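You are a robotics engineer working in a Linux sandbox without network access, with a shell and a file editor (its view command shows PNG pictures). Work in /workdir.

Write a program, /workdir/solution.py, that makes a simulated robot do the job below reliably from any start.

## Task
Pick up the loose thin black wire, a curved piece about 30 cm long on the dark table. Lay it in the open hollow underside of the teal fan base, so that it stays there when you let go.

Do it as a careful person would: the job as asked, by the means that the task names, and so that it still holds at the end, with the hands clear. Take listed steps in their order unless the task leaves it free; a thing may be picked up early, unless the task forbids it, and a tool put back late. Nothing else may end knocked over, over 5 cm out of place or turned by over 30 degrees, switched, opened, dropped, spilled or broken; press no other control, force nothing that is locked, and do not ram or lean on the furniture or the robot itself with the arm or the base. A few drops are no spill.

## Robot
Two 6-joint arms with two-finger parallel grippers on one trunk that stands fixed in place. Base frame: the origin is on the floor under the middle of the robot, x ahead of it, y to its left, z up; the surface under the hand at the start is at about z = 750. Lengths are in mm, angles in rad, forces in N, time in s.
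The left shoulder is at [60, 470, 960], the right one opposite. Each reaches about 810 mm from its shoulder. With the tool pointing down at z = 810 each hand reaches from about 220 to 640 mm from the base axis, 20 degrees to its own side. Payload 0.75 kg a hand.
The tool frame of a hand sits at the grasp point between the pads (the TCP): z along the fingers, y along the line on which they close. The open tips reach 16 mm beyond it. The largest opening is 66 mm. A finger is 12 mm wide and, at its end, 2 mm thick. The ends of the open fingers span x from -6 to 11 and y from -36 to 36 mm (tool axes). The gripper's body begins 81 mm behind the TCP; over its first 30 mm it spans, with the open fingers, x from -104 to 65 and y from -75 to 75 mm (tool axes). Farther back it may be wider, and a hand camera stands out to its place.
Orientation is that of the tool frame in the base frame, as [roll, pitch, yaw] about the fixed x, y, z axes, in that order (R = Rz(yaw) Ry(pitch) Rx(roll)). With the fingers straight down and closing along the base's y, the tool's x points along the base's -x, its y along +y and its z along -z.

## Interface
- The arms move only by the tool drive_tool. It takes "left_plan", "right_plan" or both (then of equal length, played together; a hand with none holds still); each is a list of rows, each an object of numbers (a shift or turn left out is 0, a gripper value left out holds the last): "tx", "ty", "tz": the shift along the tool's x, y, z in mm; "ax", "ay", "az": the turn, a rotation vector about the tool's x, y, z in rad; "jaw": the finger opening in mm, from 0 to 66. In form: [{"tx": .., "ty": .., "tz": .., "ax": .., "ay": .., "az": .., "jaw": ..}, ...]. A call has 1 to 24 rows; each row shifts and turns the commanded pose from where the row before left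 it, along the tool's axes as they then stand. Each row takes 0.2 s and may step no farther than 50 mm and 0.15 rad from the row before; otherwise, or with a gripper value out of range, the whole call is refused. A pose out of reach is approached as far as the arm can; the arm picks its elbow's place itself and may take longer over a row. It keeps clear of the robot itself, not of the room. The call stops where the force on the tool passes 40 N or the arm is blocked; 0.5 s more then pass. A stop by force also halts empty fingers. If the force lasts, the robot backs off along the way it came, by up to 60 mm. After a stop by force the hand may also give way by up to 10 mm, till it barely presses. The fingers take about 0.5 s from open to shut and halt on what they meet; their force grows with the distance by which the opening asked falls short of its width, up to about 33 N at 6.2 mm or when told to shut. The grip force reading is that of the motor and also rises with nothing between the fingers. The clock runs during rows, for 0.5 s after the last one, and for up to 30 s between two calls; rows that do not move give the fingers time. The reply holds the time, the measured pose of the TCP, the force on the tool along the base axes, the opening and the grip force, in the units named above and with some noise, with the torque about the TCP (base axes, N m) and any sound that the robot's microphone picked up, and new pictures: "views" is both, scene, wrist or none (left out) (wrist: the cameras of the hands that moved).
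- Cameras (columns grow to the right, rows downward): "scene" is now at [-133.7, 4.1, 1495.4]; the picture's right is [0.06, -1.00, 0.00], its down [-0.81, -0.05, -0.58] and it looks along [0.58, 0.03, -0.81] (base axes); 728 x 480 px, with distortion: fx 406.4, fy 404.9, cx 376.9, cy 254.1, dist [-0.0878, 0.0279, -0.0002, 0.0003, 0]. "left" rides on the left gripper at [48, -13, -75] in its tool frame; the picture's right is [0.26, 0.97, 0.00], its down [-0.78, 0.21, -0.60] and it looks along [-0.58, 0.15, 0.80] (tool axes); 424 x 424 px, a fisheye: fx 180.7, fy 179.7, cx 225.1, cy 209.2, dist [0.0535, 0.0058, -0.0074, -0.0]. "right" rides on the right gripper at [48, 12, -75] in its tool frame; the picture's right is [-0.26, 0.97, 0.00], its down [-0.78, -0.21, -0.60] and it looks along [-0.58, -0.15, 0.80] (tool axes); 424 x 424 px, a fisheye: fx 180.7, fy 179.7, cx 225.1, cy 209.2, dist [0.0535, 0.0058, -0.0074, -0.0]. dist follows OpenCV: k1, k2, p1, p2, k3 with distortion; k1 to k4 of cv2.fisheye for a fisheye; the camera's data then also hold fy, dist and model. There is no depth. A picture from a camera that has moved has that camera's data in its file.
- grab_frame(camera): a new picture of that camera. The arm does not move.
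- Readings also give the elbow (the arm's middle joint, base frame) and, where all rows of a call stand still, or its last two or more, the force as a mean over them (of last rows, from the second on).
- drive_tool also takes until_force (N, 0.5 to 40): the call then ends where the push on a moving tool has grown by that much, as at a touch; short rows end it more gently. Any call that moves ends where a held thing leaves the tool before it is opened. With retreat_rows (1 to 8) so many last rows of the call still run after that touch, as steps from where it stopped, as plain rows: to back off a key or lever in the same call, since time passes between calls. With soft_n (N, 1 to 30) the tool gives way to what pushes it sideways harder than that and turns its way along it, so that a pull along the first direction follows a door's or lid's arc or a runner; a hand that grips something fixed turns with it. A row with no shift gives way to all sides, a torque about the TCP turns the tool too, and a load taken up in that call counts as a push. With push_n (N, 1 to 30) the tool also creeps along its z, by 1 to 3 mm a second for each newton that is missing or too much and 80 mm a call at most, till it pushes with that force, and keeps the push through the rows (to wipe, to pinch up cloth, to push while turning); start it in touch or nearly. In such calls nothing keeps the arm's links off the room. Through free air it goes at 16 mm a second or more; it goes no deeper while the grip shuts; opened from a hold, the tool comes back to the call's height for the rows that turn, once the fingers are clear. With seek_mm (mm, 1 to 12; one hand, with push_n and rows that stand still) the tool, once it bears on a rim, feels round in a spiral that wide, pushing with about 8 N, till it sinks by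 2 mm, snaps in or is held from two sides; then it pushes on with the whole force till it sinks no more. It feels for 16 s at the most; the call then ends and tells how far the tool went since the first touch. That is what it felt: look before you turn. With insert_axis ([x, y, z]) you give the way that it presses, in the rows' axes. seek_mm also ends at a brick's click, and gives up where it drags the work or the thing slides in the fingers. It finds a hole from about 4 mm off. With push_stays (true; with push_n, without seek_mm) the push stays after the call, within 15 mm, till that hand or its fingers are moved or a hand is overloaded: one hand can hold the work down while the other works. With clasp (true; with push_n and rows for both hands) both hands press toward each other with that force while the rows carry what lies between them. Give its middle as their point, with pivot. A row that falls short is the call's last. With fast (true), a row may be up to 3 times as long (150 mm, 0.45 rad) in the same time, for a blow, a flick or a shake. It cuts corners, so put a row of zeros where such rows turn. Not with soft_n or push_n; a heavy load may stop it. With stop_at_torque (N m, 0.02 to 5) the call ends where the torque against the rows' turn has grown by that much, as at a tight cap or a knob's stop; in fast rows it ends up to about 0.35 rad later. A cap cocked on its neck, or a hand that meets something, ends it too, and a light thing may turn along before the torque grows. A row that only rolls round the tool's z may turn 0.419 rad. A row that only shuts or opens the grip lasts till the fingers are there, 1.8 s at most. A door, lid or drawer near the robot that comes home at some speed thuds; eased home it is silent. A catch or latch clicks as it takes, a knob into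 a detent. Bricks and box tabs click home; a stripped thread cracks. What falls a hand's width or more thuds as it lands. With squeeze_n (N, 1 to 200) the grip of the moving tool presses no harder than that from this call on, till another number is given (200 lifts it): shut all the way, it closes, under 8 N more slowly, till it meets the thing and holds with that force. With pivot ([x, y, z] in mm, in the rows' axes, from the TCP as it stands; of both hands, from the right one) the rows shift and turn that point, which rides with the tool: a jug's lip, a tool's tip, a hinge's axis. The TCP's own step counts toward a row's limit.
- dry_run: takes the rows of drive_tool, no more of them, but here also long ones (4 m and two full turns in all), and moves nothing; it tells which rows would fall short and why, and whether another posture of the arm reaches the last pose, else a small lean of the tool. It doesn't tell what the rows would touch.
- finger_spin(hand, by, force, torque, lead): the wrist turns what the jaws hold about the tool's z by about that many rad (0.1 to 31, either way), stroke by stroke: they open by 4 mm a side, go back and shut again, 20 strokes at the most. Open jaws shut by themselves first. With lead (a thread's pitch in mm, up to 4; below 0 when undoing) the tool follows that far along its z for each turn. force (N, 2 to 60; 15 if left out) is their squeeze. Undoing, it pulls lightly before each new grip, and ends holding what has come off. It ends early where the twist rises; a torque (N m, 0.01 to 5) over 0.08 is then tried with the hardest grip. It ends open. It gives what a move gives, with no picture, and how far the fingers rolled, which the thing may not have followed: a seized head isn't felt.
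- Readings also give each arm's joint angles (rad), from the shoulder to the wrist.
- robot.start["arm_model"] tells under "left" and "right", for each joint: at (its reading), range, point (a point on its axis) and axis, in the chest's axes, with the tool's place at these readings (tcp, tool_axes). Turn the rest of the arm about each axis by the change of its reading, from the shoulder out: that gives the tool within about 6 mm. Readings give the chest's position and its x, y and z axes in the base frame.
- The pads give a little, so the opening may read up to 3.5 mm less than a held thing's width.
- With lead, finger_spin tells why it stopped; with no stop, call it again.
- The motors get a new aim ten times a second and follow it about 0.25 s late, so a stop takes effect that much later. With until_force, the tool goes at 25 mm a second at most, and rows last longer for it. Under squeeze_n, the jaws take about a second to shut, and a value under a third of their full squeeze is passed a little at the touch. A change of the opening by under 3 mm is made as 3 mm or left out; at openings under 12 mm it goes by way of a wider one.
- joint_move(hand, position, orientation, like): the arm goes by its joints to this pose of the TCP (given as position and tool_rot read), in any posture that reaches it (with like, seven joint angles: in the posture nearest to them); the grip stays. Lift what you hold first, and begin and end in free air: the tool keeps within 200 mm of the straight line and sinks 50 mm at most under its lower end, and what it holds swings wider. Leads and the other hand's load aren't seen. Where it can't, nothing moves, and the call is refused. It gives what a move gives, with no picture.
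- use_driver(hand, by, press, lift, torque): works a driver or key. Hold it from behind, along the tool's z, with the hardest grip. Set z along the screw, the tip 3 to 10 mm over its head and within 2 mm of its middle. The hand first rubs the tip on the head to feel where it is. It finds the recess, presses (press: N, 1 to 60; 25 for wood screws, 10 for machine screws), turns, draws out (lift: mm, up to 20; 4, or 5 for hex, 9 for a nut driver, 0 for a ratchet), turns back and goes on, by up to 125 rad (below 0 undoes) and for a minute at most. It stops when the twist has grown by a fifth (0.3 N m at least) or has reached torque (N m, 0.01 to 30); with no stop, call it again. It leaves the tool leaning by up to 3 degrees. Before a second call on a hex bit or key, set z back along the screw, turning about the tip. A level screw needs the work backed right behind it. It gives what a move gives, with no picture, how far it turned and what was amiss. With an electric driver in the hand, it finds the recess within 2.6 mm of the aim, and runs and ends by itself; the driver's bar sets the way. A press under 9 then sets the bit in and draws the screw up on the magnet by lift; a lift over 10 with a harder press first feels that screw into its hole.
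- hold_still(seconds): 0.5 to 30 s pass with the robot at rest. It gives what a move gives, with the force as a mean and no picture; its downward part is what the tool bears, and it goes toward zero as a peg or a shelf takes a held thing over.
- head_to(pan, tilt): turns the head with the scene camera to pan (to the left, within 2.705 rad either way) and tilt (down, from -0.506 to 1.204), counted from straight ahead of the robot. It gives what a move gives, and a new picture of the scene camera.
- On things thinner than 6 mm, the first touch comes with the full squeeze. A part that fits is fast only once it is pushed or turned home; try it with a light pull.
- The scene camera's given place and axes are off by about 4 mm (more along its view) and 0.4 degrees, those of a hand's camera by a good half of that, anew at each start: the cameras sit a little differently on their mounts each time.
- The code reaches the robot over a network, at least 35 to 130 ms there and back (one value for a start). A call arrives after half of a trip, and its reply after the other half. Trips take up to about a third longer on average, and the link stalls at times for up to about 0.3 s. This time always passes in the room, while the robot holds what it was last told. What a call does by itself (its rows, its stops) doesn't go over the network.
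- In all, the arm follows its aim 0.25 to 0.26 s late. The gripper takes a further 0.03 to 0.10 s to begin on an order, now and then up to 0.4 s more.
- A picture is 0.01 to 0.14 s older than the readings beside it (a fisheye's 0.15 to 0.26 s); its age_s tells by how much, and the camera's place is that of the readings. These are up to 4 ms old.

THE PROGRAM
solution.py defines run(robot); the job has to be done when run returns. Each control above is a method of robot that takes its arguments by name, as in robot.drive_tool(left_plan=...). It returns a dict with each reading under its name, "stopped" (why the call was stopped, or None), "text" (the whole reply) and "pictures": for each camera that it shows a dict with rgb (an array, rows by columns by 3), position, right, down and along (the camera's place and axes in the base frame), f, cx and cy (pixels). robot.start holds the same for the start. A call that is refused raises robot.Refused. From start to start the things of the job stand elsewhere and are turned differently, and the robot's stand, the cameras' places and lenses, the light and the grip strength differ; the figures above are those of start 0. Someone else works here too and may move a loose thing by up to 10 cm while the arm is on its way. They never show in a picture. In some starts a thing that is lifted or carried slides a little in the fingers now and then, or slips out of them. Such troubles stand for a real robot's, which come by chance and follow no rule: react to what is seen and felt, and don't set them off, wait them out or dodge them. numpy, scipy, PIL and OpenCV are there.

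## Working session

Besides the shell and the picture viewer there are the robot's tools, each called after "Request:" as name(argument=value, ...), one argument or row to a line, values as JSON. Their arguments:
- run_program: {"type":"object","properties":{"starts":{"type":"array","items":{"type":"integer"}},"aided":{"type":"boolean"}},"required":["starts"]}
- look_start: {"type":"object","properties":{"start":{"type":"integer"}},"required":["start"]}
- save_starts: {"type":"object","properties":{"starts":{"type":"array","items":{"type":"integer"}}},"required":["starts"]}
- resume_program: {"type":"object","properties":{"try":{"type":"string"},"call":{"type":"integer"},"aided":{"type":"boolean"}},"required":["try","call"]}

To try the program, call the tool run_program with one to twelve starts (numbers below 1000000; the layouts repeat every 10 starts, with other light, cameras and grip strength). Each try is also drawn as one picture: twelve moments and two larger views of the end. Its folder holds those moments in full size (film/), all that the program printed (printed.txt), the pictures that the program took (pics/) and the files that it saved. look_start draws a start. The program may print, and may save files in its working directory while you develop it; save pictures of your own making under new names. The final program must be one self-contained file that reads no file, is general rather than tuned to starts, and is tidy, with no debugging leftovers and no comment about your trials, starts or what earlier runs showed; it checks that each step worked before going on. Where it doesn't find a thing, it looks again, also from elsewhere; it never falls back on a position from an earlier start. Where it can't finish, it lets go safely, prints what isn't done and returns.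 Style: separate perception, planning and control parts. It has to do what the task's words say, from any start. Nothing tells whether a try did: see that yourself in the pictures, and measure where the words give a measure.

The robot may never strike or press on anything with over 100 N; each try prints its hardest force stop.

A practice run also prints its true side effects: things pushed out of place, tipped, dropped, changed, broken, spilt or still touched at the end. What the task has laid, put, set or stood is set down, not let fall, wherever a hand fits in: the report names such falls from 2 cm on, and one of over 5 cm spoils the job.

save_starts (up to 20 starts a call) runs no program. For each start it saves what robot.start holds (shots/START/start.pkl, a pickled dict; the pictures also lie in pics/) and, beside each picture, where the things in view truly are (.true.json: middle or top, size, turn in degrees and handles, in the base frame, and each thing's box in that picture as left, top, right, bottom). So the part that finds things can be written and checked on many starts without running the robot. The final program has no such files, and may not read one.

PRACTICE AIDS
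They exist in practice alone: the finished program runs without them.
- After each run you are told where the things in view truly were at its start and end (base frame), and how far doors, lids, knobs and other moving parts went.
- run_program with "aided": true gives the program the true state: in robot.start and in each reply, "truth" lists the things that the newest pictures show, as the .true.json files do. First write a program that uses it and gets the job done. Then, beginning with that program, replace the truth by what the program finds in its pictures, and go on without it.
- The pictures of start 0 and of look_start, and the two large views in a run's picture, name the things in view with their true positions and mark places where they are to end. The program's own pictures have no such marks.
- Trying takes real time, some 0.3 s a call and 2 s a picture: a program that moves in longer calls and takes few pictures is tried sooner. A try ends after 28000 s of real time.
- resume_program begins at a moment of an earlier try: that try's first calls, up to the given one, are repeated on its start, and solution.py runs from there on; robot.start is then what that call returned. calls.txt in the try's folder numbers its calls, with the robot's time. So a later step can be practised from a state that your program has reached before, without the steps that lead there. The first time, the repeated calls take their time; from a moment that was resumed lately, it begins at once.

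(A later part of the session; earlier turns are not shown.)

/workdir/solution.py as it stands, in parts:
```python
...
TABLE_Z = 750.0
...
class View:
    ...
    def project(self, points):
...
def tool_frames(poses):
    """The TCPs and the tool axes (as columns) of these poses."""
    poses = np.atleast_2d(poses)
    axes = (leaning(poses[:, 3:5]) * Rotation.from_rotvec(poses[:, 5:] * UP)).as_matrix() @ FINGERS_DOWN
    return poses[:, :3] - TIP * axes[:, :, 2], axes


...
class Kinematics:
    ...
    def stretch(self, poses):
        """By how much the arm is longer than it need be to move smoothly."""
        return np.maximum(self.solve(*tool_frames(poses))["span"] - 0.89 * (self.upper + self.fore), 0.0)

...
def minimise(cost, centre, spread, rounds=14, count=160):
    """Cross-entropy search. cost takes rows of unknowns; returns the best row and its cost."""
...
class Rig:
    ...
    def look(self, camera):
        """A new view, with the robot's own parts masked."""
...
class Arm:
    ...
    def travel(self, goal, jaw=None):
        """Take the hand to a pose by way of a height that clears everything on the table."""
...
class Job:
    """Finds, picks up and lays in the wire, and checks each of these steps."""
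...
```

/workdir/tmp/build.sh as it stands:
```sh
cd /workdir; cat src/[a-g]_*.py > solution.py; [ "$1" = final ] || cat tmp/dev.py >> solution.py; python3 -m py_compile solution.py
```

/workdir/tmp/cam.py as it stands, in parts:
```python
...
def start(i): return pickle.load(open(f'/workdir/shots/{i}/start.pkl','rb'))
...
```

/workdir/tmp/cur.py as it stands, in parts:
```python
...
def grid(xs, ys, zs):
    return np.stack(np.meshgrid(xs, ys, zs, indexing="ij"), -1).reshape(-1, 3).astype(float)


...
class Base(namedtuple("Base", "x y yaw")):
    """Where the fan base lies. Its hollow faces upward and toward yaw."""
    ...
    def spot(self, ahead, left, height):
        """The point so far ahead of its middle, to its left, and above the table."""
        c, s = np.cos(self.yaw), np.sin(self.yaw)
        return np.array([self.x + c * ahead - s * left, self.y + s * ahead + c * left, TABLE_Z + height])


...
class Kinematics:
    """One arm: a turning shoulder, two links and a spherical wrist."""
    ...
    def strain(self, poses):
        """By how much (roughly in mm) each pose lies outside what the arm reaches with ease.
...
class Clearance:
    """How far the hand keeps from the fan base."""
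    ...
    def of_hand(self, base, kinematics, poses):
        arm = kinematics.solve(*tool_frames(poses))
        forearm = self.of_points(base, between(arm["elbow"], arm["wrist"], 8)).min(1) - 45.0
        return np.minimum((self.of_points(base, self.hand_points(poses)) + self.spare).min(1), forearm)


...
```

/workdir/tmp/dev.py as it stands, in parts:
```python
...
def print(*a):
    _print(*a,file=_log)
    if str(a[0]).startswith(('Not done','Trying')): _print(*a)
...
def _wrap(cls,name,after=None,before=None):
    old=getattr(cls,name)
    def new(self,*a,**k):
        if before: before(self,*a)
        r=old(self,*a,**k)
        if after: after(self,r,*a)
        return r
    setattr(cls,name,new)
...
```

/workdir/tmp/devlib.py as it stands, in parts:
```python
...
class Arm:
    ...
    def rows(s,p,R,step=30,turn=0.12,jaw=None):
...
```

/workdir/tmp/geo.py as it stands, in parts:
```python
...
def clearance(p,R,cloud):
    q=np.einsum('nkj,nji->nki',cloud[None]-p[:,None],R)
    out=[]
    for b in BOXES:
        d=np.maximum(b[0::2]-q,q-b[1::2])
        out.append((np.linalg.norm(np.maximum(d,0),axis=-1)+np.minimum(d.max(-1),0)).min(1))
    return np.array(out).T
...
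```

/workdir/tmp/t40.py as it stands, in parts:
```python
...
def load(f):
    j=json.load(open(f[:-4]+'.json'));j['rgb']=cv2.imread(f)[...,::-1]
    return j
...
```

View /workdir/tmp/m1.png

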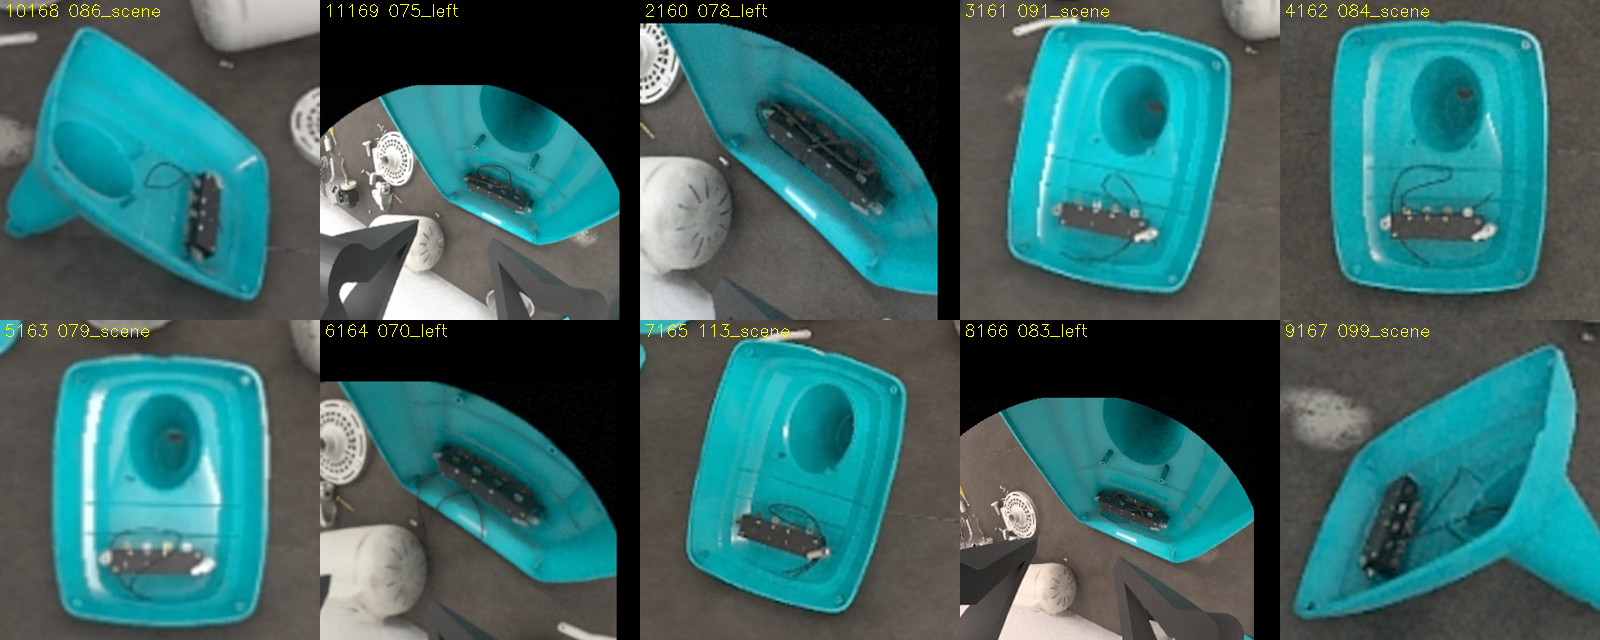

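View /workdir/tmp/m2.png

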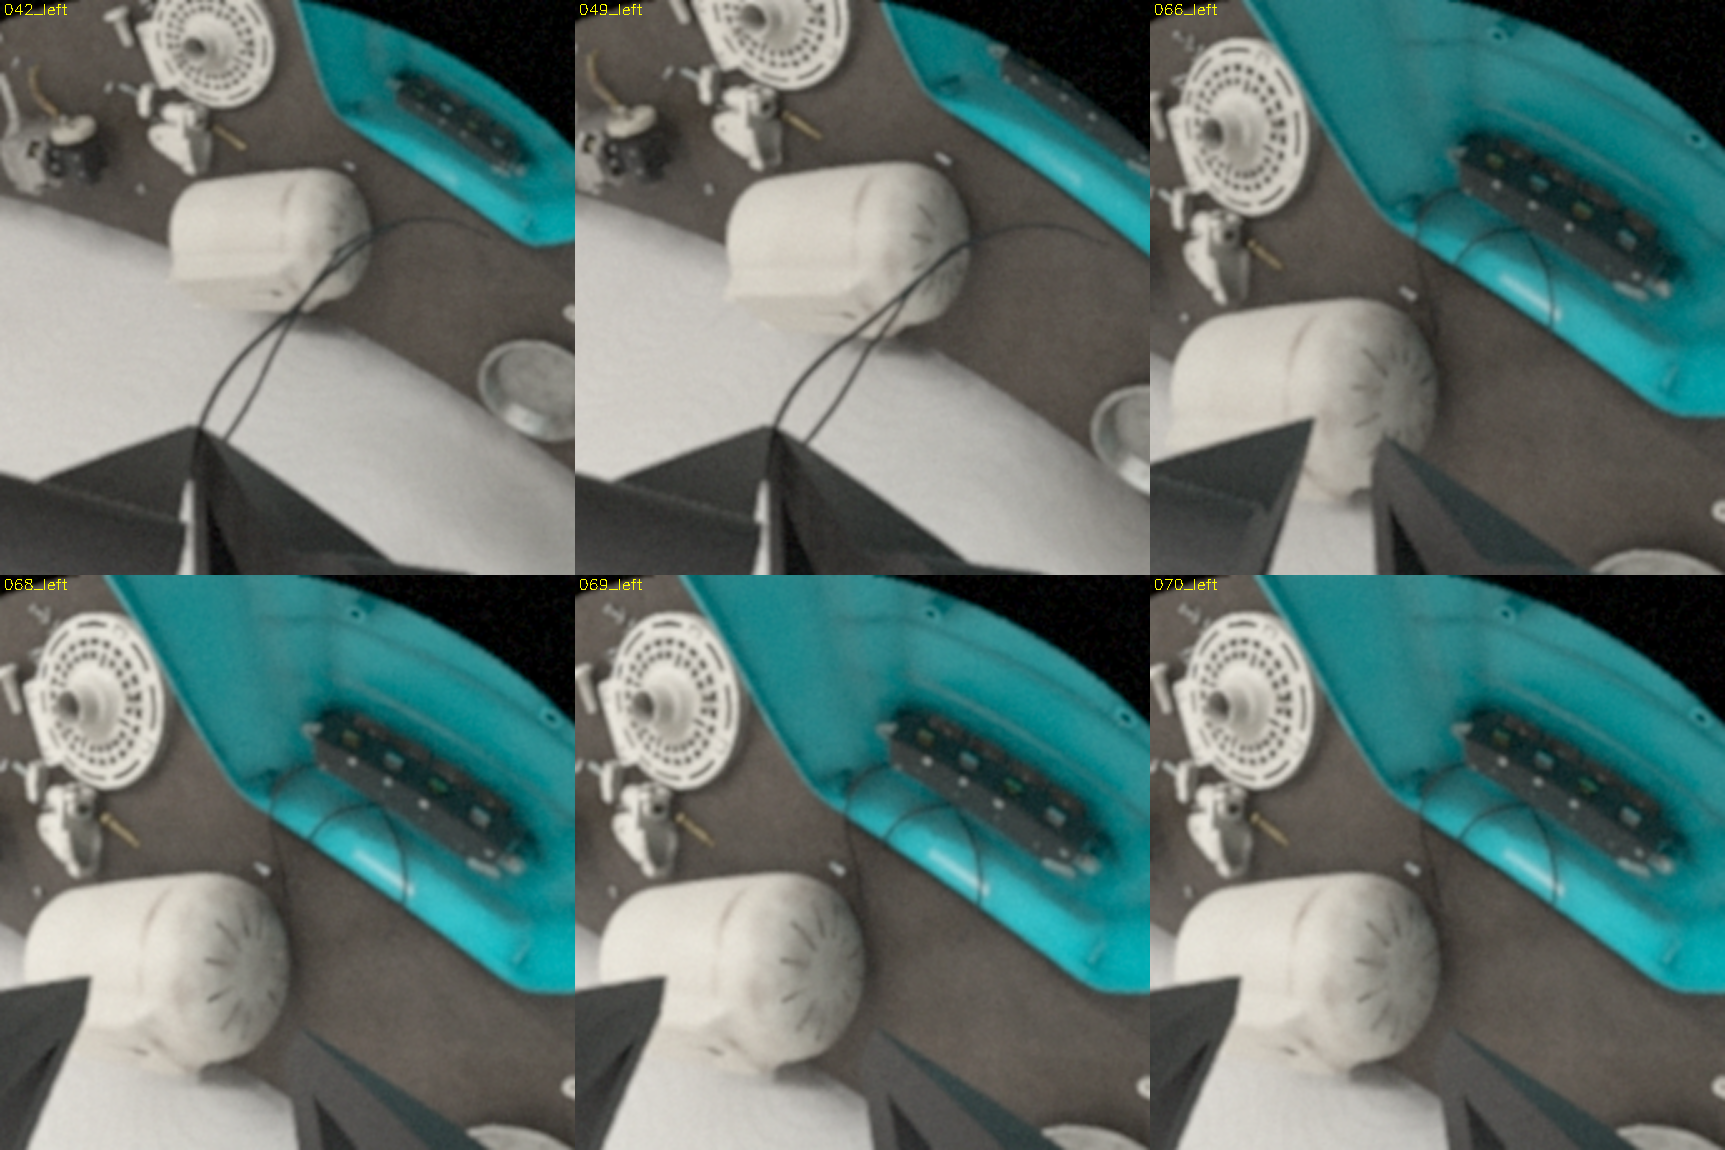

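```bash
cd /workdir && export OMP_NUM_THREADS=1 OPENBLAS_NUM_THREADS=1 && ls tmp | tr '\n' ' '; echo; cat tmp/dev.py; cat tmp/t43.py; python3 tmp/t43.py 4 0 9 6; cat runs/046_start6164/calls.txt | sed -n 28,66p | tr '\n' ';'; python3 -c "import mujoco" 
```

```text
a.txt build.sh cam.py cur.py dev.py devlib.py devplan.py ends.py ends2.py endviews.pkl endviews2.pkl exp1.py exp2.py exp3.py exp_head.py final_v1.py final_v2.py final_v3.py final_v4.py final_v5.py fitshape.py geo.py hollow.pkl hook_drop.py hook_empty.py hook_free.py hook_hard.py hull.py l.txt lib.py m.png m1.png m1.py m2.png mk.sh mont.py opt1.py pairs.pkl pairs.py real.pkl rimfit.py rod.py sdf.npy shapes.pkl src_v1 src_v2 src_v3 src_v4 src_v5 src_v6 src_v7 start.pkl summ.py t10.py t11.py t12.py t13.py t14.py t15.py t2.py t20.py t21.py t22.py t23.py t24.py t25.py t3.py t30.py t31.py t32.py t33.py t34.py t35.py t36.py t37.py t38.py t39.py t4.py t40.py t41.py t42.py t43.py t5.py t6.py t7.py t8.py t9.py t_base.py t_wire.py wr.py 


# ---- DEV hooks
import sys as _sys
_n=[0];_T={};_print=print;_log=open('log.txt','w',buffering=1)
def print(*a):
    _print(*a,file=_log)
    if str(a[0]).startswith(('Not done','Trying')): _print(*a)
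def show(view,wires,base,extra=None):
    im=(255*(view.rgb/255)**.7).astype(np.uint8);im[view.clear==0]=(im[view.clear==0]*[.6,.6,1]).astype(np.uint8)
    for k,w in enumerate(wires[:4]): cv2.polylines(im,[(view.project(w.line)+[3,3]).astype(np.int32)],False,(255,0,0) if k==0 else (255,255,0),1)
    if base is not None:
        for a in view.project(base.place(base_contour(view,base)[0])): cv2.circle(im,tuple(np.clip(a,-999,999).astype(int)),1,(255,0,255),-1)
    _n[0]+=1;cv2.imwrite(f'dbg{_n[0]:02d}.png',im[...,::-1])
    if wires: print('WIRES',_n[0],[f"{length_of(w.line):.0f}/{w.worth:.0f}/{w.contrast:.2f}" for w in wires[:4]])
_call=Rig.call
def _logged(self,control,**a):
    r=_call(self,control,**a)
    for t in (self.robot.start.get('truth') or [])+(r.get('truth') or []):
        if t['name']=='fan base': _T['b']=t
    if control=='drive_tool':
        h='left' if 'left_plan' in a else 'right'
        print(f"  t={r['time_s']:.1f} {h[0]} n={len(a[h+'_plan'])} {np.round(self.arms[h].pose(),2).tolist()} F={r[h+'_ft_force']} w={r[h+'_width']} g={r[h+'_grip_force']}",('STOP '+r['stopped']) if r['stopped'] else '',[l for l in r['text'].split('\n') if 'sound' in l or 'heard' in l or 'short' in l] or '')
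    if control=='grab_frame':
        _T['k']=_T.get('k',0)+1
        import pickle
        pickle.dump(({k:v for k,v in self.readings.items() if k not in('pictures','text')},r['pictures'],r.get('truth')),open(f"look{_T['k']:02d}.pkl",'wb'))
        for t in r.get('truth') or []:
            if t['name']=='black wire' and 'b' in _T:
                b=_T['b'];Q=Rotation.from_euler('z',b['yaw'],degrees=True).as_matrix();f=lambda P:np.round((np.array(P)-[*b['centre'][:2],750])@Q).astype(int).tolist()
                print('TRUE look',_T['k'],a['camera'],t['centre'],'local',f(t['centre']),f(t['corners']),t['top_z']-750,'base',b['centre'],b['yaw'])
    return r
Rig.call=_logged
def _wrap(cls,name,after=None,before=None):
    old=getattr(cls,name)
    def new(self,*a,**k):
        if before: before(self,*a)
        r=old(self,*a,**k)
        if after: after(self,r,*a)
        return r
    setattr(cls,name,new)
_wrap(Job,'choose_grip',lambda s,g,*a:print('GRIP',np.round(g.pose,2),g[1:],s.tail_costs))
_wrap(Arm,'squeeze',lambda s,r:print('squeeze',s.reading('width'),r))
_wrap(Arm,'strand_at_tips',lambda s,r,*a:print('CHECK tips',round(r,3)))
_wrap(Arm,'open_to',None,lambda s,o:o==RELEASE_OPENING and s.rig.look(s.hand))
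_hand_offset=hand_offset
def hand_offset(*a):
    o=_hand_offset(*a)
    print("OFFSET", o and (np.round(o[0], 1), np.round(Rotation.from_matrix(o[1]).as_rotvec(degrees=True), 1)))
    return o
import sys,pickle,numpy as np,importlib.util
import os;os.chdir('/workdir');os.system('cat src/[a-g]_*.py > tmp/cur.py')
spec=importlib.util.spec_from_file_location('s','/workdir/tmp/cur.py');S=importlib.util.module_from_spec(spec);spec.loader.exec_module(S)
B={0:(562,151,-7),1:(535,103,172),2:(474,188,-176),3:(547,140,-176),4:(544,145,-11),5:(481,188,166),6:(476,138,-7),7:(428,46,83),8:(473,180,-89),9:(516,193,3)}
import glob
st=pickle.load(open(sorted(glob.glob('shots/*/start.pkl'))[0],'rb'))
K=S.Kinematics(st,'left');C=S.Clearance()
for l in map(int,sys.argv[1:]):
    x,y,yw=B[l];b=S.Base(x,y,np.radians(yw));c,s=np.cos(b.yaw),np.sin(b.yaw)
    for tail in (1,-1):
        p=S.plan_lay(b,K,C,280.,tail)
        print(l,tail,f'gap {p.clearance:.0f} strain {p.strain:.0f} cost {p.cost:.0f} out {tail*np.cos(p.poses[-1,5]-b.yaw):.1f}',[(round((q[0]-x)*c+(q[1]-y)*s),round(-(q[0]-x)*s+(q[1]-y)*c),round(q[2]-750),round(q[3]*c+q[4]*s,2).item()) for q in p.poses])
4 1 gap 20 strain 0 cost 199 out 1.0 [(57, 0, 429, -1.01), (99, 0, 335, -0.93), (115, -3, 200, -0.59), (102, -1, 88, -0.48)]
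4 -1 gap 20 strain 0 cost 134 out -1.0 [(57, 1, 430, -1.02), (100, 0, 335, -0.94), (113, 0, 201, -0.6), (103, -1, 88, -0.49)]
0 1 gap 18 strain 0 cost 228 out 1.0 [(58, 0, 430, -1.05), (99, 0, 335, -0.98), (111, 1, 205, -0.6), (102, 3, 90, -0.51)]
0 -1 gap 20 strain 0 cost 167 out -1.0 [(57, 0, 430, -1.02), (99, 0, 335, -0.95), (116, 2, 198, -0.59), (102, 2, 89, -0.52)]
9 1 gap 30 strain 0 cost 41 out 1.0 [(57, 0, 429, -0.68), (72, 0, 335, -0.48), (74, 3, 208, -0.17), (83, 1, 73, -0.08)]
9 -1 gap 25 strain 0 cost 42 out -1.0 [(57, 1, 430, -0.73), (62, 0, 335, -0.49), (63, 1, 206, -0.24), (96, 0, 72, -0.23)]
6 1 gap 28 strain 0 cost 44 out 1.0 [(58, 0, 430, -0.77), (72, 0, 335, -0.57), (74, -2, 205, -0.32), (85, 3, 74, -0.1)]
6 -1 gap 25 strain 0 cost 43 out -1.0 [(58, 0, 429, -0.73), (62, 0, 335, -0.49), (62, 1, 207, -0.21), (95, 0, 72, -0.23)]
28 41.5 s grab_frame;29 42.3 s drive_tool;30 43.1 s drive_tool;31 43.9 s drive_tool;32 52.7 s drive_tool;33 55.1 s drive_tool;34 55.9 s drive_tool;35 56.7 s drive_tool;36 57.5 s drive_tool;37 57.5 s grab_frame;38 59.6 s drive_tool;39 60.6 s drive_tool;40 61.4 s drive_tool;41 62.2 s drive_tool;42 63.0 s drive_tool;43 63.1 s grab_frame;44 65.2 s drive_tool;45 67.0 s drive_tool;46 68.9 s drive_tool;47 70.8 s drive_tool;48 72.5 s drive_tool;49 74.3 s drive_tool;50 75.9 s drive_tool;51 76.7 s drive_tool;52 78.3 s drive_tool;53 79.7 s drive_tool;54 81.3 s drive_tool;55 82.9 s drive_tool;56 83.0 s grab_frame;57 84.6 s drive_tool;58 84.7 s grab_frame;59 84.8 s grab_frame;60 85.0 s grab_frame;61 87.0 s drive_tool;62 88.4 s drive_tool;63 90.0 s drive_tool;64 93.2 s drive_tool;65 96.1 s drive_tool;66 96.2 s grab_frame;
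```

```bash
cd /workdir && export OMP_NUM_THREADS=1 OPENBLAS_NUM_THREADS=1 && nproc && cat > tmp/t50.py <<'E'
import sys,pickle,numpy as np,importlib.util,glob,os
os.chdir('/workdir');os.system('cat src/[a-g]_*.py > tmp/cur.py')
spec=importlib.util.spec_from_file_location('s','/workdir/tmp/cur.py');S=importlib.util.module_from_spec(spec);spec.loader.exec_module(S)
B={0:(562,151,-7),1:(535,103,172),2:(474,188,-176),3:(547,140,-176),4:(544,145,-11),5:(481,188,166),6:(476,138,-7),7:(428,46,83),8:(473,180,-89),9:(516,193,3)}
st=pickle.load(open(sorted(glob.glob('shots/*/start.pkl'))[0],'rb'))
K=S.Kinematics(st,'left');C=S.Clearance()
print(K.upper,K.fore,K.hand,K.shoulder,K.most_roll,K.most_bend)
l=int(sys.argv[1]);x,y,yw=B[l];b=S.Base(x,y,np.radians(yw));c,s=np.cos(b.yaw),np.sin(b.yaw)
O=S.grid(np.arange(-1.2,0.3,.1),np.arange(-0.6,1.31,.1),np.arange(-3.4,2.6,.2))
O=O[np.hypot(O[:,0],O[:,1])<1.35]
W=np.column_stack([O[:,0]*c-O[:,1]*s,O[:,0]*s+O[:,1]*c,O[:,2]+b.yaw])
for h in (66,80):
  for a in (70,85,100,115):
    out=[]
    for lf in (-40,0,25,50,70):
        P=np.column_stack([np.tile(b.spot(a,lf,h),(len(W),1)),W]);ok=K.strain(P)<1
        g=C.of_hand(b,K,P[ok]);k=g.argmax()
        out.append(f'{g[k]:4.0f} {np.round(O[ok][k],1).tolist()}'.ljust(26))
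    print(h,a,*out)
E
python3 tmp/t50.py 4; python3 tmp/t50.py 0
```

```text
1
305.853249124478 299.99056651834906 199.71041535182883 [ 60.  470.  959.9] 3.05433 2.19911
66 70    4 [-0.3, 0.5, 0.2]         4 [-0.3, 0.3, -0.2]        4 [-0.3, 0.2, -0.4]        4 [-0.4, 0.9, -2.8]        8 [-0.4, 0.9, -1.2]    
66 85    4 [-0.4, 0.4, -0.4]        4 [-0.4, 0.2, -0.8]        4 [-0.4, 0.1, -0.2]        8 [-0.3, 1.0, -1.8]        8 [-0.5, 0.8, -2.8]    
66 100    4 [-0.6, 0.2, 0.8]         8 [-0.5, 0.1, -0.2]        7 [-0.5, -0.0, -0.2]       4 [-0.6, -0.1, 1.0]        8 [-0.5, 0.8, -2.8]    
66 115    6 [-0.6, 0.3, -0.8]        9 [-0.5, 0.4, -0.2]        9 [-0.5, 0.2, 0.0]         6 [-0.6, -0.2, 0.0]        9 [-0.4, 0.6, -0.4]    
80 70    8 [-0.3, 0.5, 0.4]         6 [-0.3, 0.3, -0.4]        4 [-0.4, -0.1, -0.2]       8 [-0.2, 1.0, 0.0]         8 [-0.5, 0.8, -2.8]    
80 85   12 [-0.4, 0.4, 0.0]        13 [-0.4, 0.2, -0.2]       12 [-0.4, 0.1, 0.0]         8 [-0.4, -0.0, 0.2]        8 [-0.5, 0.8, -2.8]    
80 100   12 [-0.5, 0.4, -0.4]       13 [-0.5, 0.2, -0.4]       13 [-0.5, -0.0, -0.2]       9 [-0.5, -0.1, 0.0]       11 [-0.4, 0.6, -0.4]    
80 115   14 [-0.6, 0.3, 0.2]        18 [-0.6, 0.1, -0.2]       14 [-0.6, -0.0, -0.2]      14 [-0.5, 0.1, 2.0]        15 [-0.5, 0.9, -0.2]    
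305.853249124478 299.99056651834906 199.71041535182883 [ 60.  470.  959.9] 3.05433 2.19911
66 70    0 [-0.9, -0.3, -3.4]       4 [-0.3, 0.4, 2.4]         4 [-0.2, 1.0, -1.6]        4 [-0.3, 0.3, 0.6]         8 [-0.4, 0.9, -1.2]    
66 85    0 [-0.9, -0.2, -3.4]       4 [-0.4, 0.3, -0.6]        4 [-0.4, 0.2, -0.4]        8 [-0.3, 1.0, -1.8]        8 [-0.5, 0.8, -2.8]    
66 100    0 [-1.0, -0.2, -3.4]       4 [-0.7, -0.0, 0.0]        4 [-0.5, 0.2, -0.4]        4 [-0.6, -0.1, 1.0]        8 [-0.4, 0.8, 0.0]     
66 115    1 [-0.6, 0.5, 0.4]         6 [-0.6, 0.2, -0.8]        4 [-0.6, 0.1, -0.2]        4 [-0.6, -0.0, 0.2]        8 [-0.5, 0.8, -0.2]    
80 70    0 [-0.9, -0.3, -3.4]       4 [-0.5, 0.1, 1.6]         4 [-0.3, 0.8, 0.4]         8 [-0.2, 1.0, 0.0]         8 [-0.4, 0.8, 0.2]     
80 85    6 [-0.4, 0.6, -0.4]        7 [-0.4, 0.4, -0.2]        7 [-0.4, 0.2, 0.0]         8 [-0.3, 0.9, 1.6]         8 [-0.5, 0.8, -2.8]    
80 100    9 [-0.5, 0.5, -0.4]       13 [-0.5, 0.3, -0.2]        9 [-0.5, 0.2, 0.0]         6 [-0.6, -0.2, 0.0]       11 [-0.4, 0.6, -0.4]    
80 115   11 [-0.6, 0.5, -0.4]       14 [-0.6, 0.2, -0.4]       13 [-0.6, 0.1, 0.0]         9 [-0.6, -0.0, 0.2]       15 [-0.5, 0.9, -0.2]    
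```

```bash
cd /workdir && export OMP_NUM_THREADS=1 OPENBLAS_NUM_THREADS=1 && sed -i 's/for h in (66,80):/for h in (90,100,112):/; s/for a in (70,85,100,115):/for a in (55,70,85,100):/; s/for lf in (-40,0,25,50,70):/for lf in (-40,-20,0,25):/; s/np.arange(-1.2,0.3,.1),np.arange(-0.6,1.31,.1),np.arange(-3.4,2.6,.2)/np.arange(-0.7,0.,.04),np.arange(-0.2,0.7,.06),np.arange(-1.0,0.7,.15)/' tmp/t50.py && python3 tmp/t50.py 4; python3 tmp/t50.py 0; ls -d runs/*start*[04] | tail -30 | tr '\n' ' '; cat tmp/rod.py | head -60
```

```text
305.853249124478 299.99056651834906 199.71041535182883 [ 60.  470.  959.9] 3.05433 2.19911
90 55    4 [-0.3, 0.5, -0.5]        4 [-0.3, 0.5, -0.5]        4 [-0.2, 0.3, -0.7]        4 [-0.3, 0.1, 0.7]     
90 70    9 [-0.3, 0.6, -0.4]        6 [-0.3, 0.5, -0.4]        4 [-0.4, 0.3, -0.4]        4 [-0.5, -0.1, 0.4]    
90 85   16 [-0.4, 0.5, -0.4]       16 [-0.4, 0.4, -0.4]       13 [-0.3, 0.4, -0.1]       10 [-0.5, -0.1, -0.2]   
90 100   20 [-0.5, 0.5, -0.4]       23 [-0.5, 0.3, -0.2]       22 [-0.5, 0.3, -0.2]       20 [-0.5, 0.0, -0.1]    
100 55    4 [-0.3, 0.4, -0.4]        4 [-0.2, 0.5, -1.0]        4 [-0.2, 0.5, 0.7]         4 [-0.4, 0.2, -0.7]    
100 70    4 [-0.5, 0.2, -1.0]        6 [-0.3, 0.6, -0.5]        4 [-0.5, 0.2, 0.1]         4 [-0.5, -0.2, -0.2]   
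100 85   18 [-0.3, 0.6, -0.4]       13 [-0.4, 0.5, -0.4]       13 [-0.3, 0.5, 0.1]         8 [-0.4, 0.2, 0.1]     
100 100   25 [-0.5, 0.5, -0.4]       23 [-0.5, 0.5, -0.2]       20 [-0.5, 0.3, -0.2]       18 [-0.6, -0.1, -0.2]   
112 55    4 [-0.4, 0.1, 0.2]         4 [-0.5, -0.0, 0.1]        4 [-0.5, -0.0, -0.1]       6 [-0.2, 0.4, -1.0]    
112 70    6 [-0.4, 0.6, -0.7]        7 [-0.3, 0.6, -0.7]        4 [-0.5, -0.0, -0.7]       8 [-0.2, 0.6, 0.7]     
112 85   16 [-0.4, 0.6, -0.5]       14 [-0.3, 0.6, -0.7]       12 [-0.3, 0.5, -0.1]        9 [-0.3, 0.3, 0.5]     
112 100   24 [-0.5, 0.6, -0.4]       20 [-0.5, 0.4, -0.5]       20 [-0.4, 0.5, 0.1]        15 [-0.4, 0.5, 0.4]     
305.853249124478 299.99056651834906 199.71041535182883 [ 60.  470.  959.9] 3.05433 2.19911
90 55    0 [-0.7, -0.2, -1.0]       4 [-0.3, 0.5, -0.5]        0 [-0.7, -0.2, -1.0]       4 [-0.3, 0.1, 0.7]     
90 70    6 [-0.3, 0.5, -0.4]        4 [-0.4, 0.3, -0.4]        4 [-0.4, 0.3, -0.4]        4 [-0.4, 0.1, 0.4]     
90 85   12 [-0.4, 0.5, 0.4]        12 [-0.4, 0.4, -0.2]       11 [-0.4, 0.3, -0.4]        8 [-0.5, -0.0, -0.2]   
90 100   16 [-0.5, 0.4, -0.1]       18 [-0.5, 0.4, -0.2]       18 [-0.5, 0.3, -0.2]       16 [-0.5, 0.2, 0.1]     
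100 55    4 [-0.3, 0.6, -0.8]        4 [-0.2, 0.6, -1.0]        0 [-0.7, -0.2, -1.0]       4 [-0.4, 0.2, -0.7]    
100 70    4 [-0.5, 0.2, -1.0]        6 [-0.3, 0.6, -0.5]        4 [-0.5, 0.2, 0.1]         4 [-0.4, 0.0, -0.1]    
100 85   14 [-0.4, 0.6, -0.4]       13 [-0.4, 0.5, -0.4]        9 [-0.4, 0.5, 0.1]         6 [-0.5, -0.1, -0.2]   
100 100   20 [-0.5, 0.5, -0.2]       20 [-0.5, 0.3, -0.2]       20 [-0.5, 0.3, -0.1]       17 [-0.6, -0.0, -0.1]   
112 55    4 [-0.4, 0.3, -0.5]        4 [-0.5, -0.0, 0.1]        4 [-0.5, -0.0, -0.1]       6 [-0.2, 0.4, -1.0]    
112 70    6 [-0.4, 0.6, -0.7]        4 [-0.5, 0.5, -0.2]        4 [-0.5, -0.0, -0.7]       6 [-0.3, 0.6, -0.8]    
112 85   13 [-0.4, 0.6, -0.5]       11 [-0.4, 0.6, -0.7]        9 [-0.4, 0.5, -0.7]        8 [-0.3, 0.5, 0.5]     
112 100   24 [-0.5, 0.6, -0.4]       20 [-0.5, 0.5, -0.4]       18 [-0.5, 0.5, 0.1]        14 [-0.5, 0.3, 0.2]     
runs/028_start54 runs/028_start74 runs/028_start84 runs/028_start94 runs/029_start110 runs/029_start114 runs/030_start100 runs/030_start104 runs/030_start114 runs/030_start24 runs/030_start54 runs/030_start94 runs/031_start100 runs/032_start100 runs/032_start94 runs/033_start100 runs/034_start100 runs/034_start104 runs/035_start100 runs/036_start120 runs/036_start124 runs/040_start130 runs/040_start134 runs/043_start4 runs/044_start140 runs/044_start144 runs/045_start150 runs/045_start154 runs/046_start2160 runs/046_start6164 """Offline model of the wire: batched elastic rod in the fan base's (u,v,h) frame."""
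import pickle,os,numpy as np,importlib.util
from scipy import ndimage
from scipy.spatial import ConvexHull
from scipy.spatial.transform import Rotation as Rot
spec=importlib.util.spec_from_file_location('s','/workdir/tmp/final_v1.py');S=importlib.util.module_from_spec(spec);spec.loader.exec_module(S)
F=np.float32;N=28;LEN=330.;l=LEN/N
def shape():
    A=[]
    for L in pickle.load(open('/workdir/tmp/shapes.pkl','rb')):
        L=S.resample(L,S.length_of(L)/N);d=np.diff(L,axis=0);a=np.unwrap(np.arctan2(d[:,1],d[:,0]));A.append(a-a[N//2])
    return np.median(A,0)
ANG=shape()
LO=np.array([-40.,-150,-8]);CELL=2.
def field():
    if os.path.exists('/workdir/tmp/sdf.npy'): return np.load('/workdir/tmp/sdf.npy')
    g=np.stack(np.meshgrid(*[np.arange(a,b,1.)+0. for a,b in zip(LO,(260,150,140))],indexing='ij'),-1).astype(F)
    P=S.Base(0,0,0).local(g.reshape(-1,3)+[0,0,750]).astype(F);R=S.tray_rings(32).reshape(-1,3)
    E=ConvexHull(np.vstack([R,S.tray_rings(32)[0]+[0,0,60]])).equations.astype(F);d=np.full(len(P),-1e9,F)
    for e in np.unique(E.round(3),axis=0): np.maximum(d,P@e[:3]+e[3],out=d)
    d=d.reshape(g.shape[:3]);P=P.reshape(g.shape)
    shell=(d>-3)&(d<1)&(P[...,2]<88.5);inner=(d<=-3)
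    solid=(np.maximum.accumulate(shell[...,::-1],2)[...,::-1]&~inner)|(g[...,2]<0)
    solid|=(P[...,0]>49.5)&(P[...,0]<72)&(abs(P[...,1])<48)&(P[...,2]<72)&(P[...,2]>30)&(g[...,2]>0)
    phi=np.where(solid,.5-ndimage.distance_transform_edt(solid),ndimage.distance_transform_edt(~solid)-.5)
    phi=ndimage.gaussian_filter(phi,1.);n=S.unit(np.stack(np.gradient(phi),-1))
    out=np.concatenate([n,phi[...,None]],-1)[::2,::2,::2].astype(F);np.save('/workdir/tmp/sdf.npy',out);return out
SDF=field();DIM=np.array(SDF.shape[:3]);TAB=SDF.reshape(-1,4)
def cross(a,b): return np.stack([a[1]*b[2]-a[2]*b[1],a[2]*b[0]-a[0]*b[2],a[0]*b[1]-a[1]*b[0]])
def hand_rot(p): return S.leaning(p[:,3:5])*Rot.from_rotvec(p[:,5:]*S.UP)
def simulate(sg,flip,picklean,stops,durs,Le=35.,mu=.6,ang=None,jd=0.02,dt=6e-4,after=1.0,gd=1.5,Lf=0.):
    """sg: arc from the curved end; flip 0: the hand's yaw points along +arc; stops (B,K,6)."""
    B=len(sg);r=np.arange(B);ang=np.tile(ANG,(B,1)) if ang is None else ang
    k=np.clip((sg/l).astype(int),0,N-1);a=ang-ang[r,k][:,None]+np.pi*flip[:,None]
    e0=(l*np.stack([np.cos(a),np.sin(a),0*a])).transpose(0,2,1).astype(F).copy()      # 3,N,B
    undo=S.leaning(np.column_stack([picklean,0*picklean])).inv()
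    R0=hand_rot(stops[:,0])*undo
    x=np.concatenate([np.zeros((3,1,B)),np.cumsum(e0,1)],1);x=x-(x[:,k,r]+e0[:,k,r]/2)[:,None]
    x=(np.einsum('bij,jnb->inb',R0.as_matrix(),x)+stops[:,0,:3].T[:,None]).astype(F)
    q=np.repeat(R0.as_quat().T[:,None],N,1).astype(F);v=np.zeros_like(x);w=np.zeros((3,N,B),F)
    kb=(9810*np.broadcast_to(Le,B)**3/l).astype(F);mu=np.broadcast_to(mu,B).astype(F)
    m=F(l);I=F(l**3/4);ks=F(4.5e6);dt=F(dt);T=np.concatenate([[0],np.cumsum(durs)]);snaps=[]
    stops=np.concatenate([stops[:,:1],stops],1);cb=np.minimum(kb*jd,.15*I/dt).astype(F)
    Mf=np.zeros((3,N-1,B),F);My=(9810*np.broadcast_to(Lf,B)**2/2+1).astype(F);kf=F(1.2e8)
    for j in range(len(durs)+1):
        held=j<len(durs);n=int((durs[j] if held else after)/dt)
        if held:
            sh=(.5-.5*np.cos(np.pi*np.minimum(np.linspace(0,1.15,n//20+2),1)))[:,None,None]
            P=(stops[:,j]*(1-sh)+stops[:,j+1]*sh);Rr=hand_rot(P.reshape(-1,6))*Rot.from_quat(np.tile(undo.as_quat(),(len(P),1)))
            Q=Rr.as_quat().reshape(len(P),B,4);Q*=np.sign(np.einsum('tbi,ib->tb',Q,q[:,k,r]))[...,None];Q=Q.transpose(0,2,1).astype(F)
            H=Rr.apply(np.tile(e0[:,k,r].T/2,(len(P),1))).reshape(len(P),B,3);XA=(P[...,:3]-H).transpose(0,2,1).astype(F);XB=(P[...,:3]+H).transpose(0,2,1).astype(F)
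        damp=F(1-dt*(6 if held else gd))
        for t in range(n):
            c=2*cross(q[:3],e0);d=e0+q[3]*c+cross(q[:3],c)
            f=ks*(x[:,1:]-x[:,:-1]-d+F(1.2e-4)*(v[:,1:]-v[:,:-1]-cross(w,d)))
            tau=cross(d,f)
            A,Bq=q[:,1:],q[:,:-1]
            M=2*kb*(Bq[3]*A[:3]-A[3]*Bq[:3]-cross(A[:3],Bq[:3]))+cb*(w[:,1:]-w[:,:-1])
            Mf+=dt*(kf*(w[:,1:]-w[:,:-1])+cross(w[:,1:],Mf));Mf*=np.minimum(My/(np.sqrt((Mf*Mf).sum(0))+1),1);M+=Mf
            tau[:,:-1]+=M;tau[:,1:]-=M
```

```bash
cd /workdir && sed -n 60,100p tmp/rod.py; cat tmp/exp3.py; cat > tmp/hook_view.py <<'E'

# ---- viewer (dev only)
def _viewer(job):
    arm=job.rig.arms['right'];b=job.base;k=arm.kinematics
    want,target=b.spot(115.,-235.,165.),b.spot(105.,0.,50.)
    def cost(rows):
        tcp,axes=tool_frames(rows);cam=tcp+axes@arm.eye.position
        px=arm.eye.project(np.einsum('bi,bij->bj',target-tcp,axes))
        return (np.sum((cam-want)**2*[1,1,1],1)/400+np.sum((px-[225,110])**2,1)/900+10*k.strain(rows)+.3*k.stretch(rows)
                +np.maximum(TABLE_Z+125-rows[:,2],0)+np.maximum(75-job.clearance.of_hand(b,k,rows),0))
    best=min((minimise(cost,np.array([*want,-.3,-.6,y]),np.array([40,40,40,.4,.4,.7]),rounds=30) for y in (-1.5,0,1.5,2.8)),key=lambda r:r[1])
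    print('VIEWER',np.round(best[0],2),best[1])
    arm.travel(best[0],jaw=66.)
_lay=Job.lay_in
def _lay_in(self):
    if not _T.get('v'): _viewer(self);_T['v']=1
    _lay(self)
Job.lay_in=_lay_in
_sd=Job.set_down
def _set_down(self,way):
    _T['film']=1
    r=_sd(self,way)
    _T['film']=0
    return r
Job.set_down=_set_down
def _snap(s,*a):
    if _T.get('film') and s.hand=='left': s.rig.look('right')
_wrap(Arm,'move',_snap);_wrap(Arm,'open_to',_snap)
E
sh tmp/build.sh && cat tmp/hook_view.py >> solution.py && python3 -m py_compile solution.py
```

```text
            tau[:,:-1]+=M;tau[:,1:]-=M
            f*=dt/m;v[:,:-1]+=f;v[:,1:]-=f;v[2]-=9810*dt;v*=damp
            w+=tau*(dt/I);w*=damp
            if True:
                idx=np.rint((x-LO.astype(F)[:,None,None])/F(CELL)).astype(np.int32);ic=np.clip(idx,0,(DIM-1)[:,None,None])
                g=np.moveaxis(TAB[(ic[0]*DIM[1]+ic[1])*DIM[2]+ic[2]],-1,0)
                phi=g[3]+(g[:3]*(x-(ic*CELL+LO[:,None,None]).astype(F))).sum(0)-1.0;phi[idx[2]>=DIM[2]]=9
                vn=(v*g[:3]).sum(0);push=np.maximum(np.minimum(-phi/dt*np.where(phi<0,F(.05),F(1)),60)-vn,0)
                vt=v-vn*g[:3];v+=push*g[:3]-vt*np.minimum(mu*push/(np.sqrt((vt*vt).sum(0))+1e-6),1)
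            if held:
                i,s=t//20,F(t%20/20)
                v[:,k,r]=(XA[i]*(1-s)+XA[i+1]*s-x[:,k,r])/dt;v[:,k+1,r]=(XB[i]*(1-s)+XB[i+1]*s-x[:,k+1,r])/dt;w[:,k,r]=0;q[:,k,r]=Q[i]*(1-s)+Q[i+1]*s
            x+=v*dt;h=w*(dt/2)
            dq=q[3]*h+cross(h,q[:3]);q[3]-=(h*q[:3]).sum(0);q[:3]+=dq
            if t%8==0: q/=np.sqrt((q*q).sum(0))
        snaps.append(x.transpose(2,1,0).copy())
    return snaps
def outside(x):
    """Length of wire beyond the rim's outline, seen from above."""
    rim=S.Base(0,0,0).place(S.RIM)[:,:2];E=ConvexHull(rim).equations
    return ((x[...,:2]@E[:,:2].T+E[:,2]).max(-1)>0).sum(-1)*l

def lay(sg,flip,pl,path,durs,**k):
    """From the pinch on the table through the poses of path (B,K,6). Returns the states at each of them and the end."""
    B=len(sg);y=path[:,0,5];pick=np.column_stack([np.full(B,420.),np.zeros(B),np.full(B,1.),pl*np.cos(y),pl*np.sin(y),y])
    up=pick.copy();up[:,2]=300
    return simulate(sg,flip,pl,np.concatenate([pick[:,None],up[:,None],path],1),[.02,1.6,*durs],**k)[2:]

def run(robot):
    job=Job(robot); job.find_base(); job.choose_arm(); arm=job.arm; rig=job.rig
    wire=job.find_wire()
    def top():
        r=rig.call('grab_frame',camera=arm.hand)
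        t=[t for t in r.get('truth') or [] if t['name']=='black wire']
        return t[0]['top_z']-750 if t else None
    grip=job.choose_grip(wire)
    pose=grip.pose.copy()
    arm.move(backed_off(pose,130.),jaw=30.)
    arm.move(backed_off(pose, 60), step=15.0, within=6.0)
    wg=lambda: f"{float(arm.reading('width'))}/{float(arm.reading('grip_force'))}"
    for name in '1234'*3:
        try:
            arm.move(backed_off(pose, 20), step=15.0, within=4.0,jaw=30.)
            shift = wire_shift(rig.look(arm.hand), wire, pose[:3], 85.0, 0.7)
            if shift is not None:
                wire = wire._replace(line=wire.line + shift); pose[:3] += shift
            arm.move(backed_off(pose, 12.0), step=8.0, within=4.0,jaw=18. if name=='3' else None)
            for _ in range(4):
                before = arm.pose()[2]
                touched = arm.drive([{"tz": 3.0}] * 8, until_force=4.0)
                height = arm.pose()[2]
                if touched and (height < TABLE_Z + 3.0 or before - height < 2.0): break
            off=((arm.pose()-pose)[:3]@tool_frames(pose)[1][0])[1]
            st=[]
            if name in '24': st.append(arm.drive([{"jaw": 10.0}] * 6, push_n=3.0))
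            if name=='4': st.append(arm.drive([{"tz": -1.0}]))
            st.append(arm.drive([{"jaw": 1.35}] * 4))
            a=wg(); F=arm.reading('ft_force')[2]
            st.append(arm.drive([{"tz": -5.0}] * 5))
            b=wg(); h1=top()
            arm.drive([{"tz": 4.0}] * 4)
            arm.set_jaw(30.0)
            print('EXP',name,f'off {off:.1f}',a,F,b,'held' if h1>7 else 'MISS',h1,[s[18:50] for s in st if s],'noshift' if shift is None else '')
        except (Setback,NotDone) as e:
            print('EXP',name,'setback',e)
```

Request:
run_program(
  starts=[6164,144,154],
  aided=true,
)

```text
start 6164: the program ran to its end; ended at 131 s after 99 calls; force stops 0; side effects: none; picture: runs/047_start6164/film.png
truly, at the start (base frame, mm): black wire middle [250.0, 233.0, 751.0]; fan base middle [544.0, 145.0, 785.0], turned -11.0 degrees; yellow screwdriver middle [574.0, -418.0, 758.0], turned -51.0 degrees; capacitor middle [619.0, -442.0, 761.0], turned -14.0 degrees; insulating tape middle [490.0, 610.0, 759.0], turned -90.0 degrees; pliers middle [321.0, 642.0, 758.0], turned 0.0 degrees; guard nut middle [703.0, -525.0, 757.0], turned -90.0 degrees; bottom plate middle [721.0, -642.0, 798.0], turned -83.0 degrees; rear guard middle [704.0, -687.0, 815.0], turned -90.0 degrees; paint brush middle [560.0, 705.0, 757.0], turned 7.0 degrees; swing knob middle [616.0, -185.0, 758.0], turned -95.0 degrees
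truly, at the end (base frame, mm): black wire middle [641.0, 108.0, 781.0]; fan base middle [544.0, 145.0, 785.0], turned -11.0 degrees; front cover middle [628.0, -94.0, 765.0], turned -74.0 degrees; high key middle [609.0, 99.0, 770.0], slid to -0.0 (shut 0.0, open 6.0); plate screw middle [572.0, -131.0, 752.0], turned -75.0 degrees; speed switch middle [628.0, 123.0, 789.0], turned -11.0 degrees; medium key middle [613.0, 117.0, 770.0], slid to -0.0 (shut 0.0, open 6.0); plate screw middle [562.0, -140.0, 752.0], turned -55.0 degrees; plate screw middle [559.0, -149.0, 752.0], turned 171.0 degrees; plate screw middle [589.0, -155.0, 752.0], turned -130.0 degrees; low key middle [617.0, 135.0, 770.0], slid to -0.0 (shut 0.0, open 6.0); motor screw middle [713.0, 43.0, 752.0], turned 25.0 degrees; long screw middle [721.0, -76.0, 753.0], turned 165.0 degrees; motor cowl middle [781.0, 4.0, 811.0], turned 29.0 degrees; off key middle [620.0, 153.0, 770.0], slid to -0.0 (shut 0.0, open 6.0); swing knob middle [616.0, -185.0, 758.0], turned -95.0 degrees
truly, parts that move: crank wheel turns from 0 (shut) to 360 (open) degrees: 0 at the start, 0 to 0 on the way, 0 at the end; high key slides from 0 (shut) to 6 (open) mm: -0 at the start, -0 to -0 on the way, -0 at the end; medium key slides from 0 (shut) to 6 (open) mm: -0 at the start, -0 to -0 on the way, -0 at the end; low key slides from 0 (shut) to 6 (open) mm: -0 at the start, -0 to -0 on the way, -0 at the end; off key slides from 0 (shut) to 6 (open) mm: -0 at the start, -0 to -0 on the way, -0 at the end

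start 144: the program ran to its end; ended at 112 s after 87 calls; force stops 0; side effects: none; picture: runs/047_start144/film.png
truly, at the start (base frame, mm): black wire middle [250.0, 233.0, 751.0]; fan base middle [544.0, 145.0, 785.0], turned -11.0 degrees; insulating tape middle [490.0, 610.0, 759.0], turned -90.0 degrees; pliers middle [321.0, 642.0, 758.0], turned 0.0 degrees; front cover middle [628.0, -94.0, 765.0], turned -74.0 degrees
truly, at the end (base frame, mm): black wire middle [629.0, 112.0, 782.0]; fan base middle [544.0, 145.0, 785.0], turned -11.0 degrees; front cover middle [628.0, -94.0, 765.0], turned -74.0 degrees; plate screw middle [572.0, -131.0, 752.0], turned -75.0 degrees; high key middle [609.0, 99.0, 770.0], slid to -0.0 (shut 0.0, open 6.0); plate screw middle [562.0, -140.0, 752.0], turned -55.0 degrees; speed switch middle [628.0, 123.0, 789.0], turned -11.0 degrees; plate screw middle [559.0, -150.0, 752.0], turned 171.0 degrees; medium key middle [613.0, 117.0, 770.0], slid to -0.0 (shut 0.0, open 6.0); plate screw middle [589.0, -155.0, 752.0], turned -130.0 degrees; long screw middle [721.0, -76.0, 753.0], turned 165.0 degrees; motor screw middle [713.0, 43.0, 752.0], turned 25.0 degrees; low key middle [617.0, 135.0, 770.0], slid to -0.0 (shut 0.0, open 6.0); motor cowl middle [781.0, 4.0, 811.0], turned 29.0 degrees; swing knob middle [616.0, -185.0, 758.0], turned -95.0 degrees; tilt joint middle [724.0, -133.0, 762.0], turned 89.0 degrees
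truly, parts that move: crank wheel turns from 0 (shut) to 360 (open) degrees: 0 at the start, 0 to 0 on the way, 0 at the end; motor shaft turns from 0 (shut) to 360 (open) degrees: -0.1 at the start, -0.1 to -0.1 on the way, -0.1 at the end; high key slides from 0 (shut) to 6 (open) mm: -0 at the start, -0 to -0 on the way, -0 at the end; medium key slides from 0 (shut) to 6 (open) mm: -0 at the start, -0 to -0 on the way, -0 at the end; low key slides from 0 (shut) to 6 (open) mm: -0 at the start, -0 to -0 on the way, -0 at the end; off key slides from 0 (shut) to 6 (open) mm: -0 at the start, -0 to -0 on the way, -0 at the end

start 154: the program ran to its end; ended at 119 s after 90 calls; force stops 0; side effects: none; picture: runs/047_start154/film.png
truly, at the start (base frame, mm): black wire middle [250.0, 233.0, 751.0]; fan base middle [544.0, 145.0, 785.0], turned -11.0 degrees; pliers middle [321.0, 642.0, 758.0], turned 0.0 degrees; insulating tape middle [490.0, 610.0, 759.0], turned -90.0 degrees; front cover middle [628.0, -94.0, 765.0], turned -74.0 degrees
truly, at the end (base frame, mm): black wire middle [635.0, 103.0, 782.0]; fan base middle [544.0, 145.0, 785.0], turned -11.0 degrees; front cover middle [628.0, -94.0, 765.0], turned -74.0 degrees; high key middle [609.0, 99.0, 770.0], slid to -0.0 (shut 0.0, open 6.0); speed switch middle [628.0, 123.0, 789.0], turned -11.0 degrees; plate screw middle [572.0, -131.0, 752.0], turned -75.0 degrees; medium key middle [613.0, 117.0, 770.0], slid to -0.0 (shut 0.0, open 6.0); plate screw middle [562.0, -140.0, 752.0], turned -55.0 degrees; plate screw middle [559.0, -150.0, 752.0], turned 171.0 degrees; low key middle [617.0, 135.0, 770.0], slid to -0.0 (shut 0.0, open 6.0); motor screw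 middle [713.0, 43.0, 752.0], turned 25.0 degrees; plate screw middle [589.0, -155.0, 752.0], turned -130.0 degrees; long screw middle [721.0, -76.0, 753.0], turned 165.0 degrees; motor cowl middle [781.0, 4.0, 811.0], turned 29.0 degrees; off key middle [621.0, 153.0, 770.0], slid to -0.0 (shut 0.0, open 6.0); swing knob middle [616.0, -185.0, 758.0], turned -95.0 degrees
truly, parts that move: crank wheel turns from 0 (shut) to 360 (open) degrees: 0 at the start, 0 to 0 on the way, 0 at the end; high key slides from 0 (shut) to 6 (open) mm: -0 at the start, -0 to -0 on the way, -0 at the end; medium key slides from 0 (shut) to 6 (open) mm: -0 at the start, -0 to -0 on the way, -0 at the end; low key slides from 0 (shut) to 6 (open) mm: -0 at the start, -0 to -0 on the way, -0 at the end; off key slides from 0 (shut) to 6 (open) mm: -0 at the start, -0 to -0 on the way, -0 at the end
```

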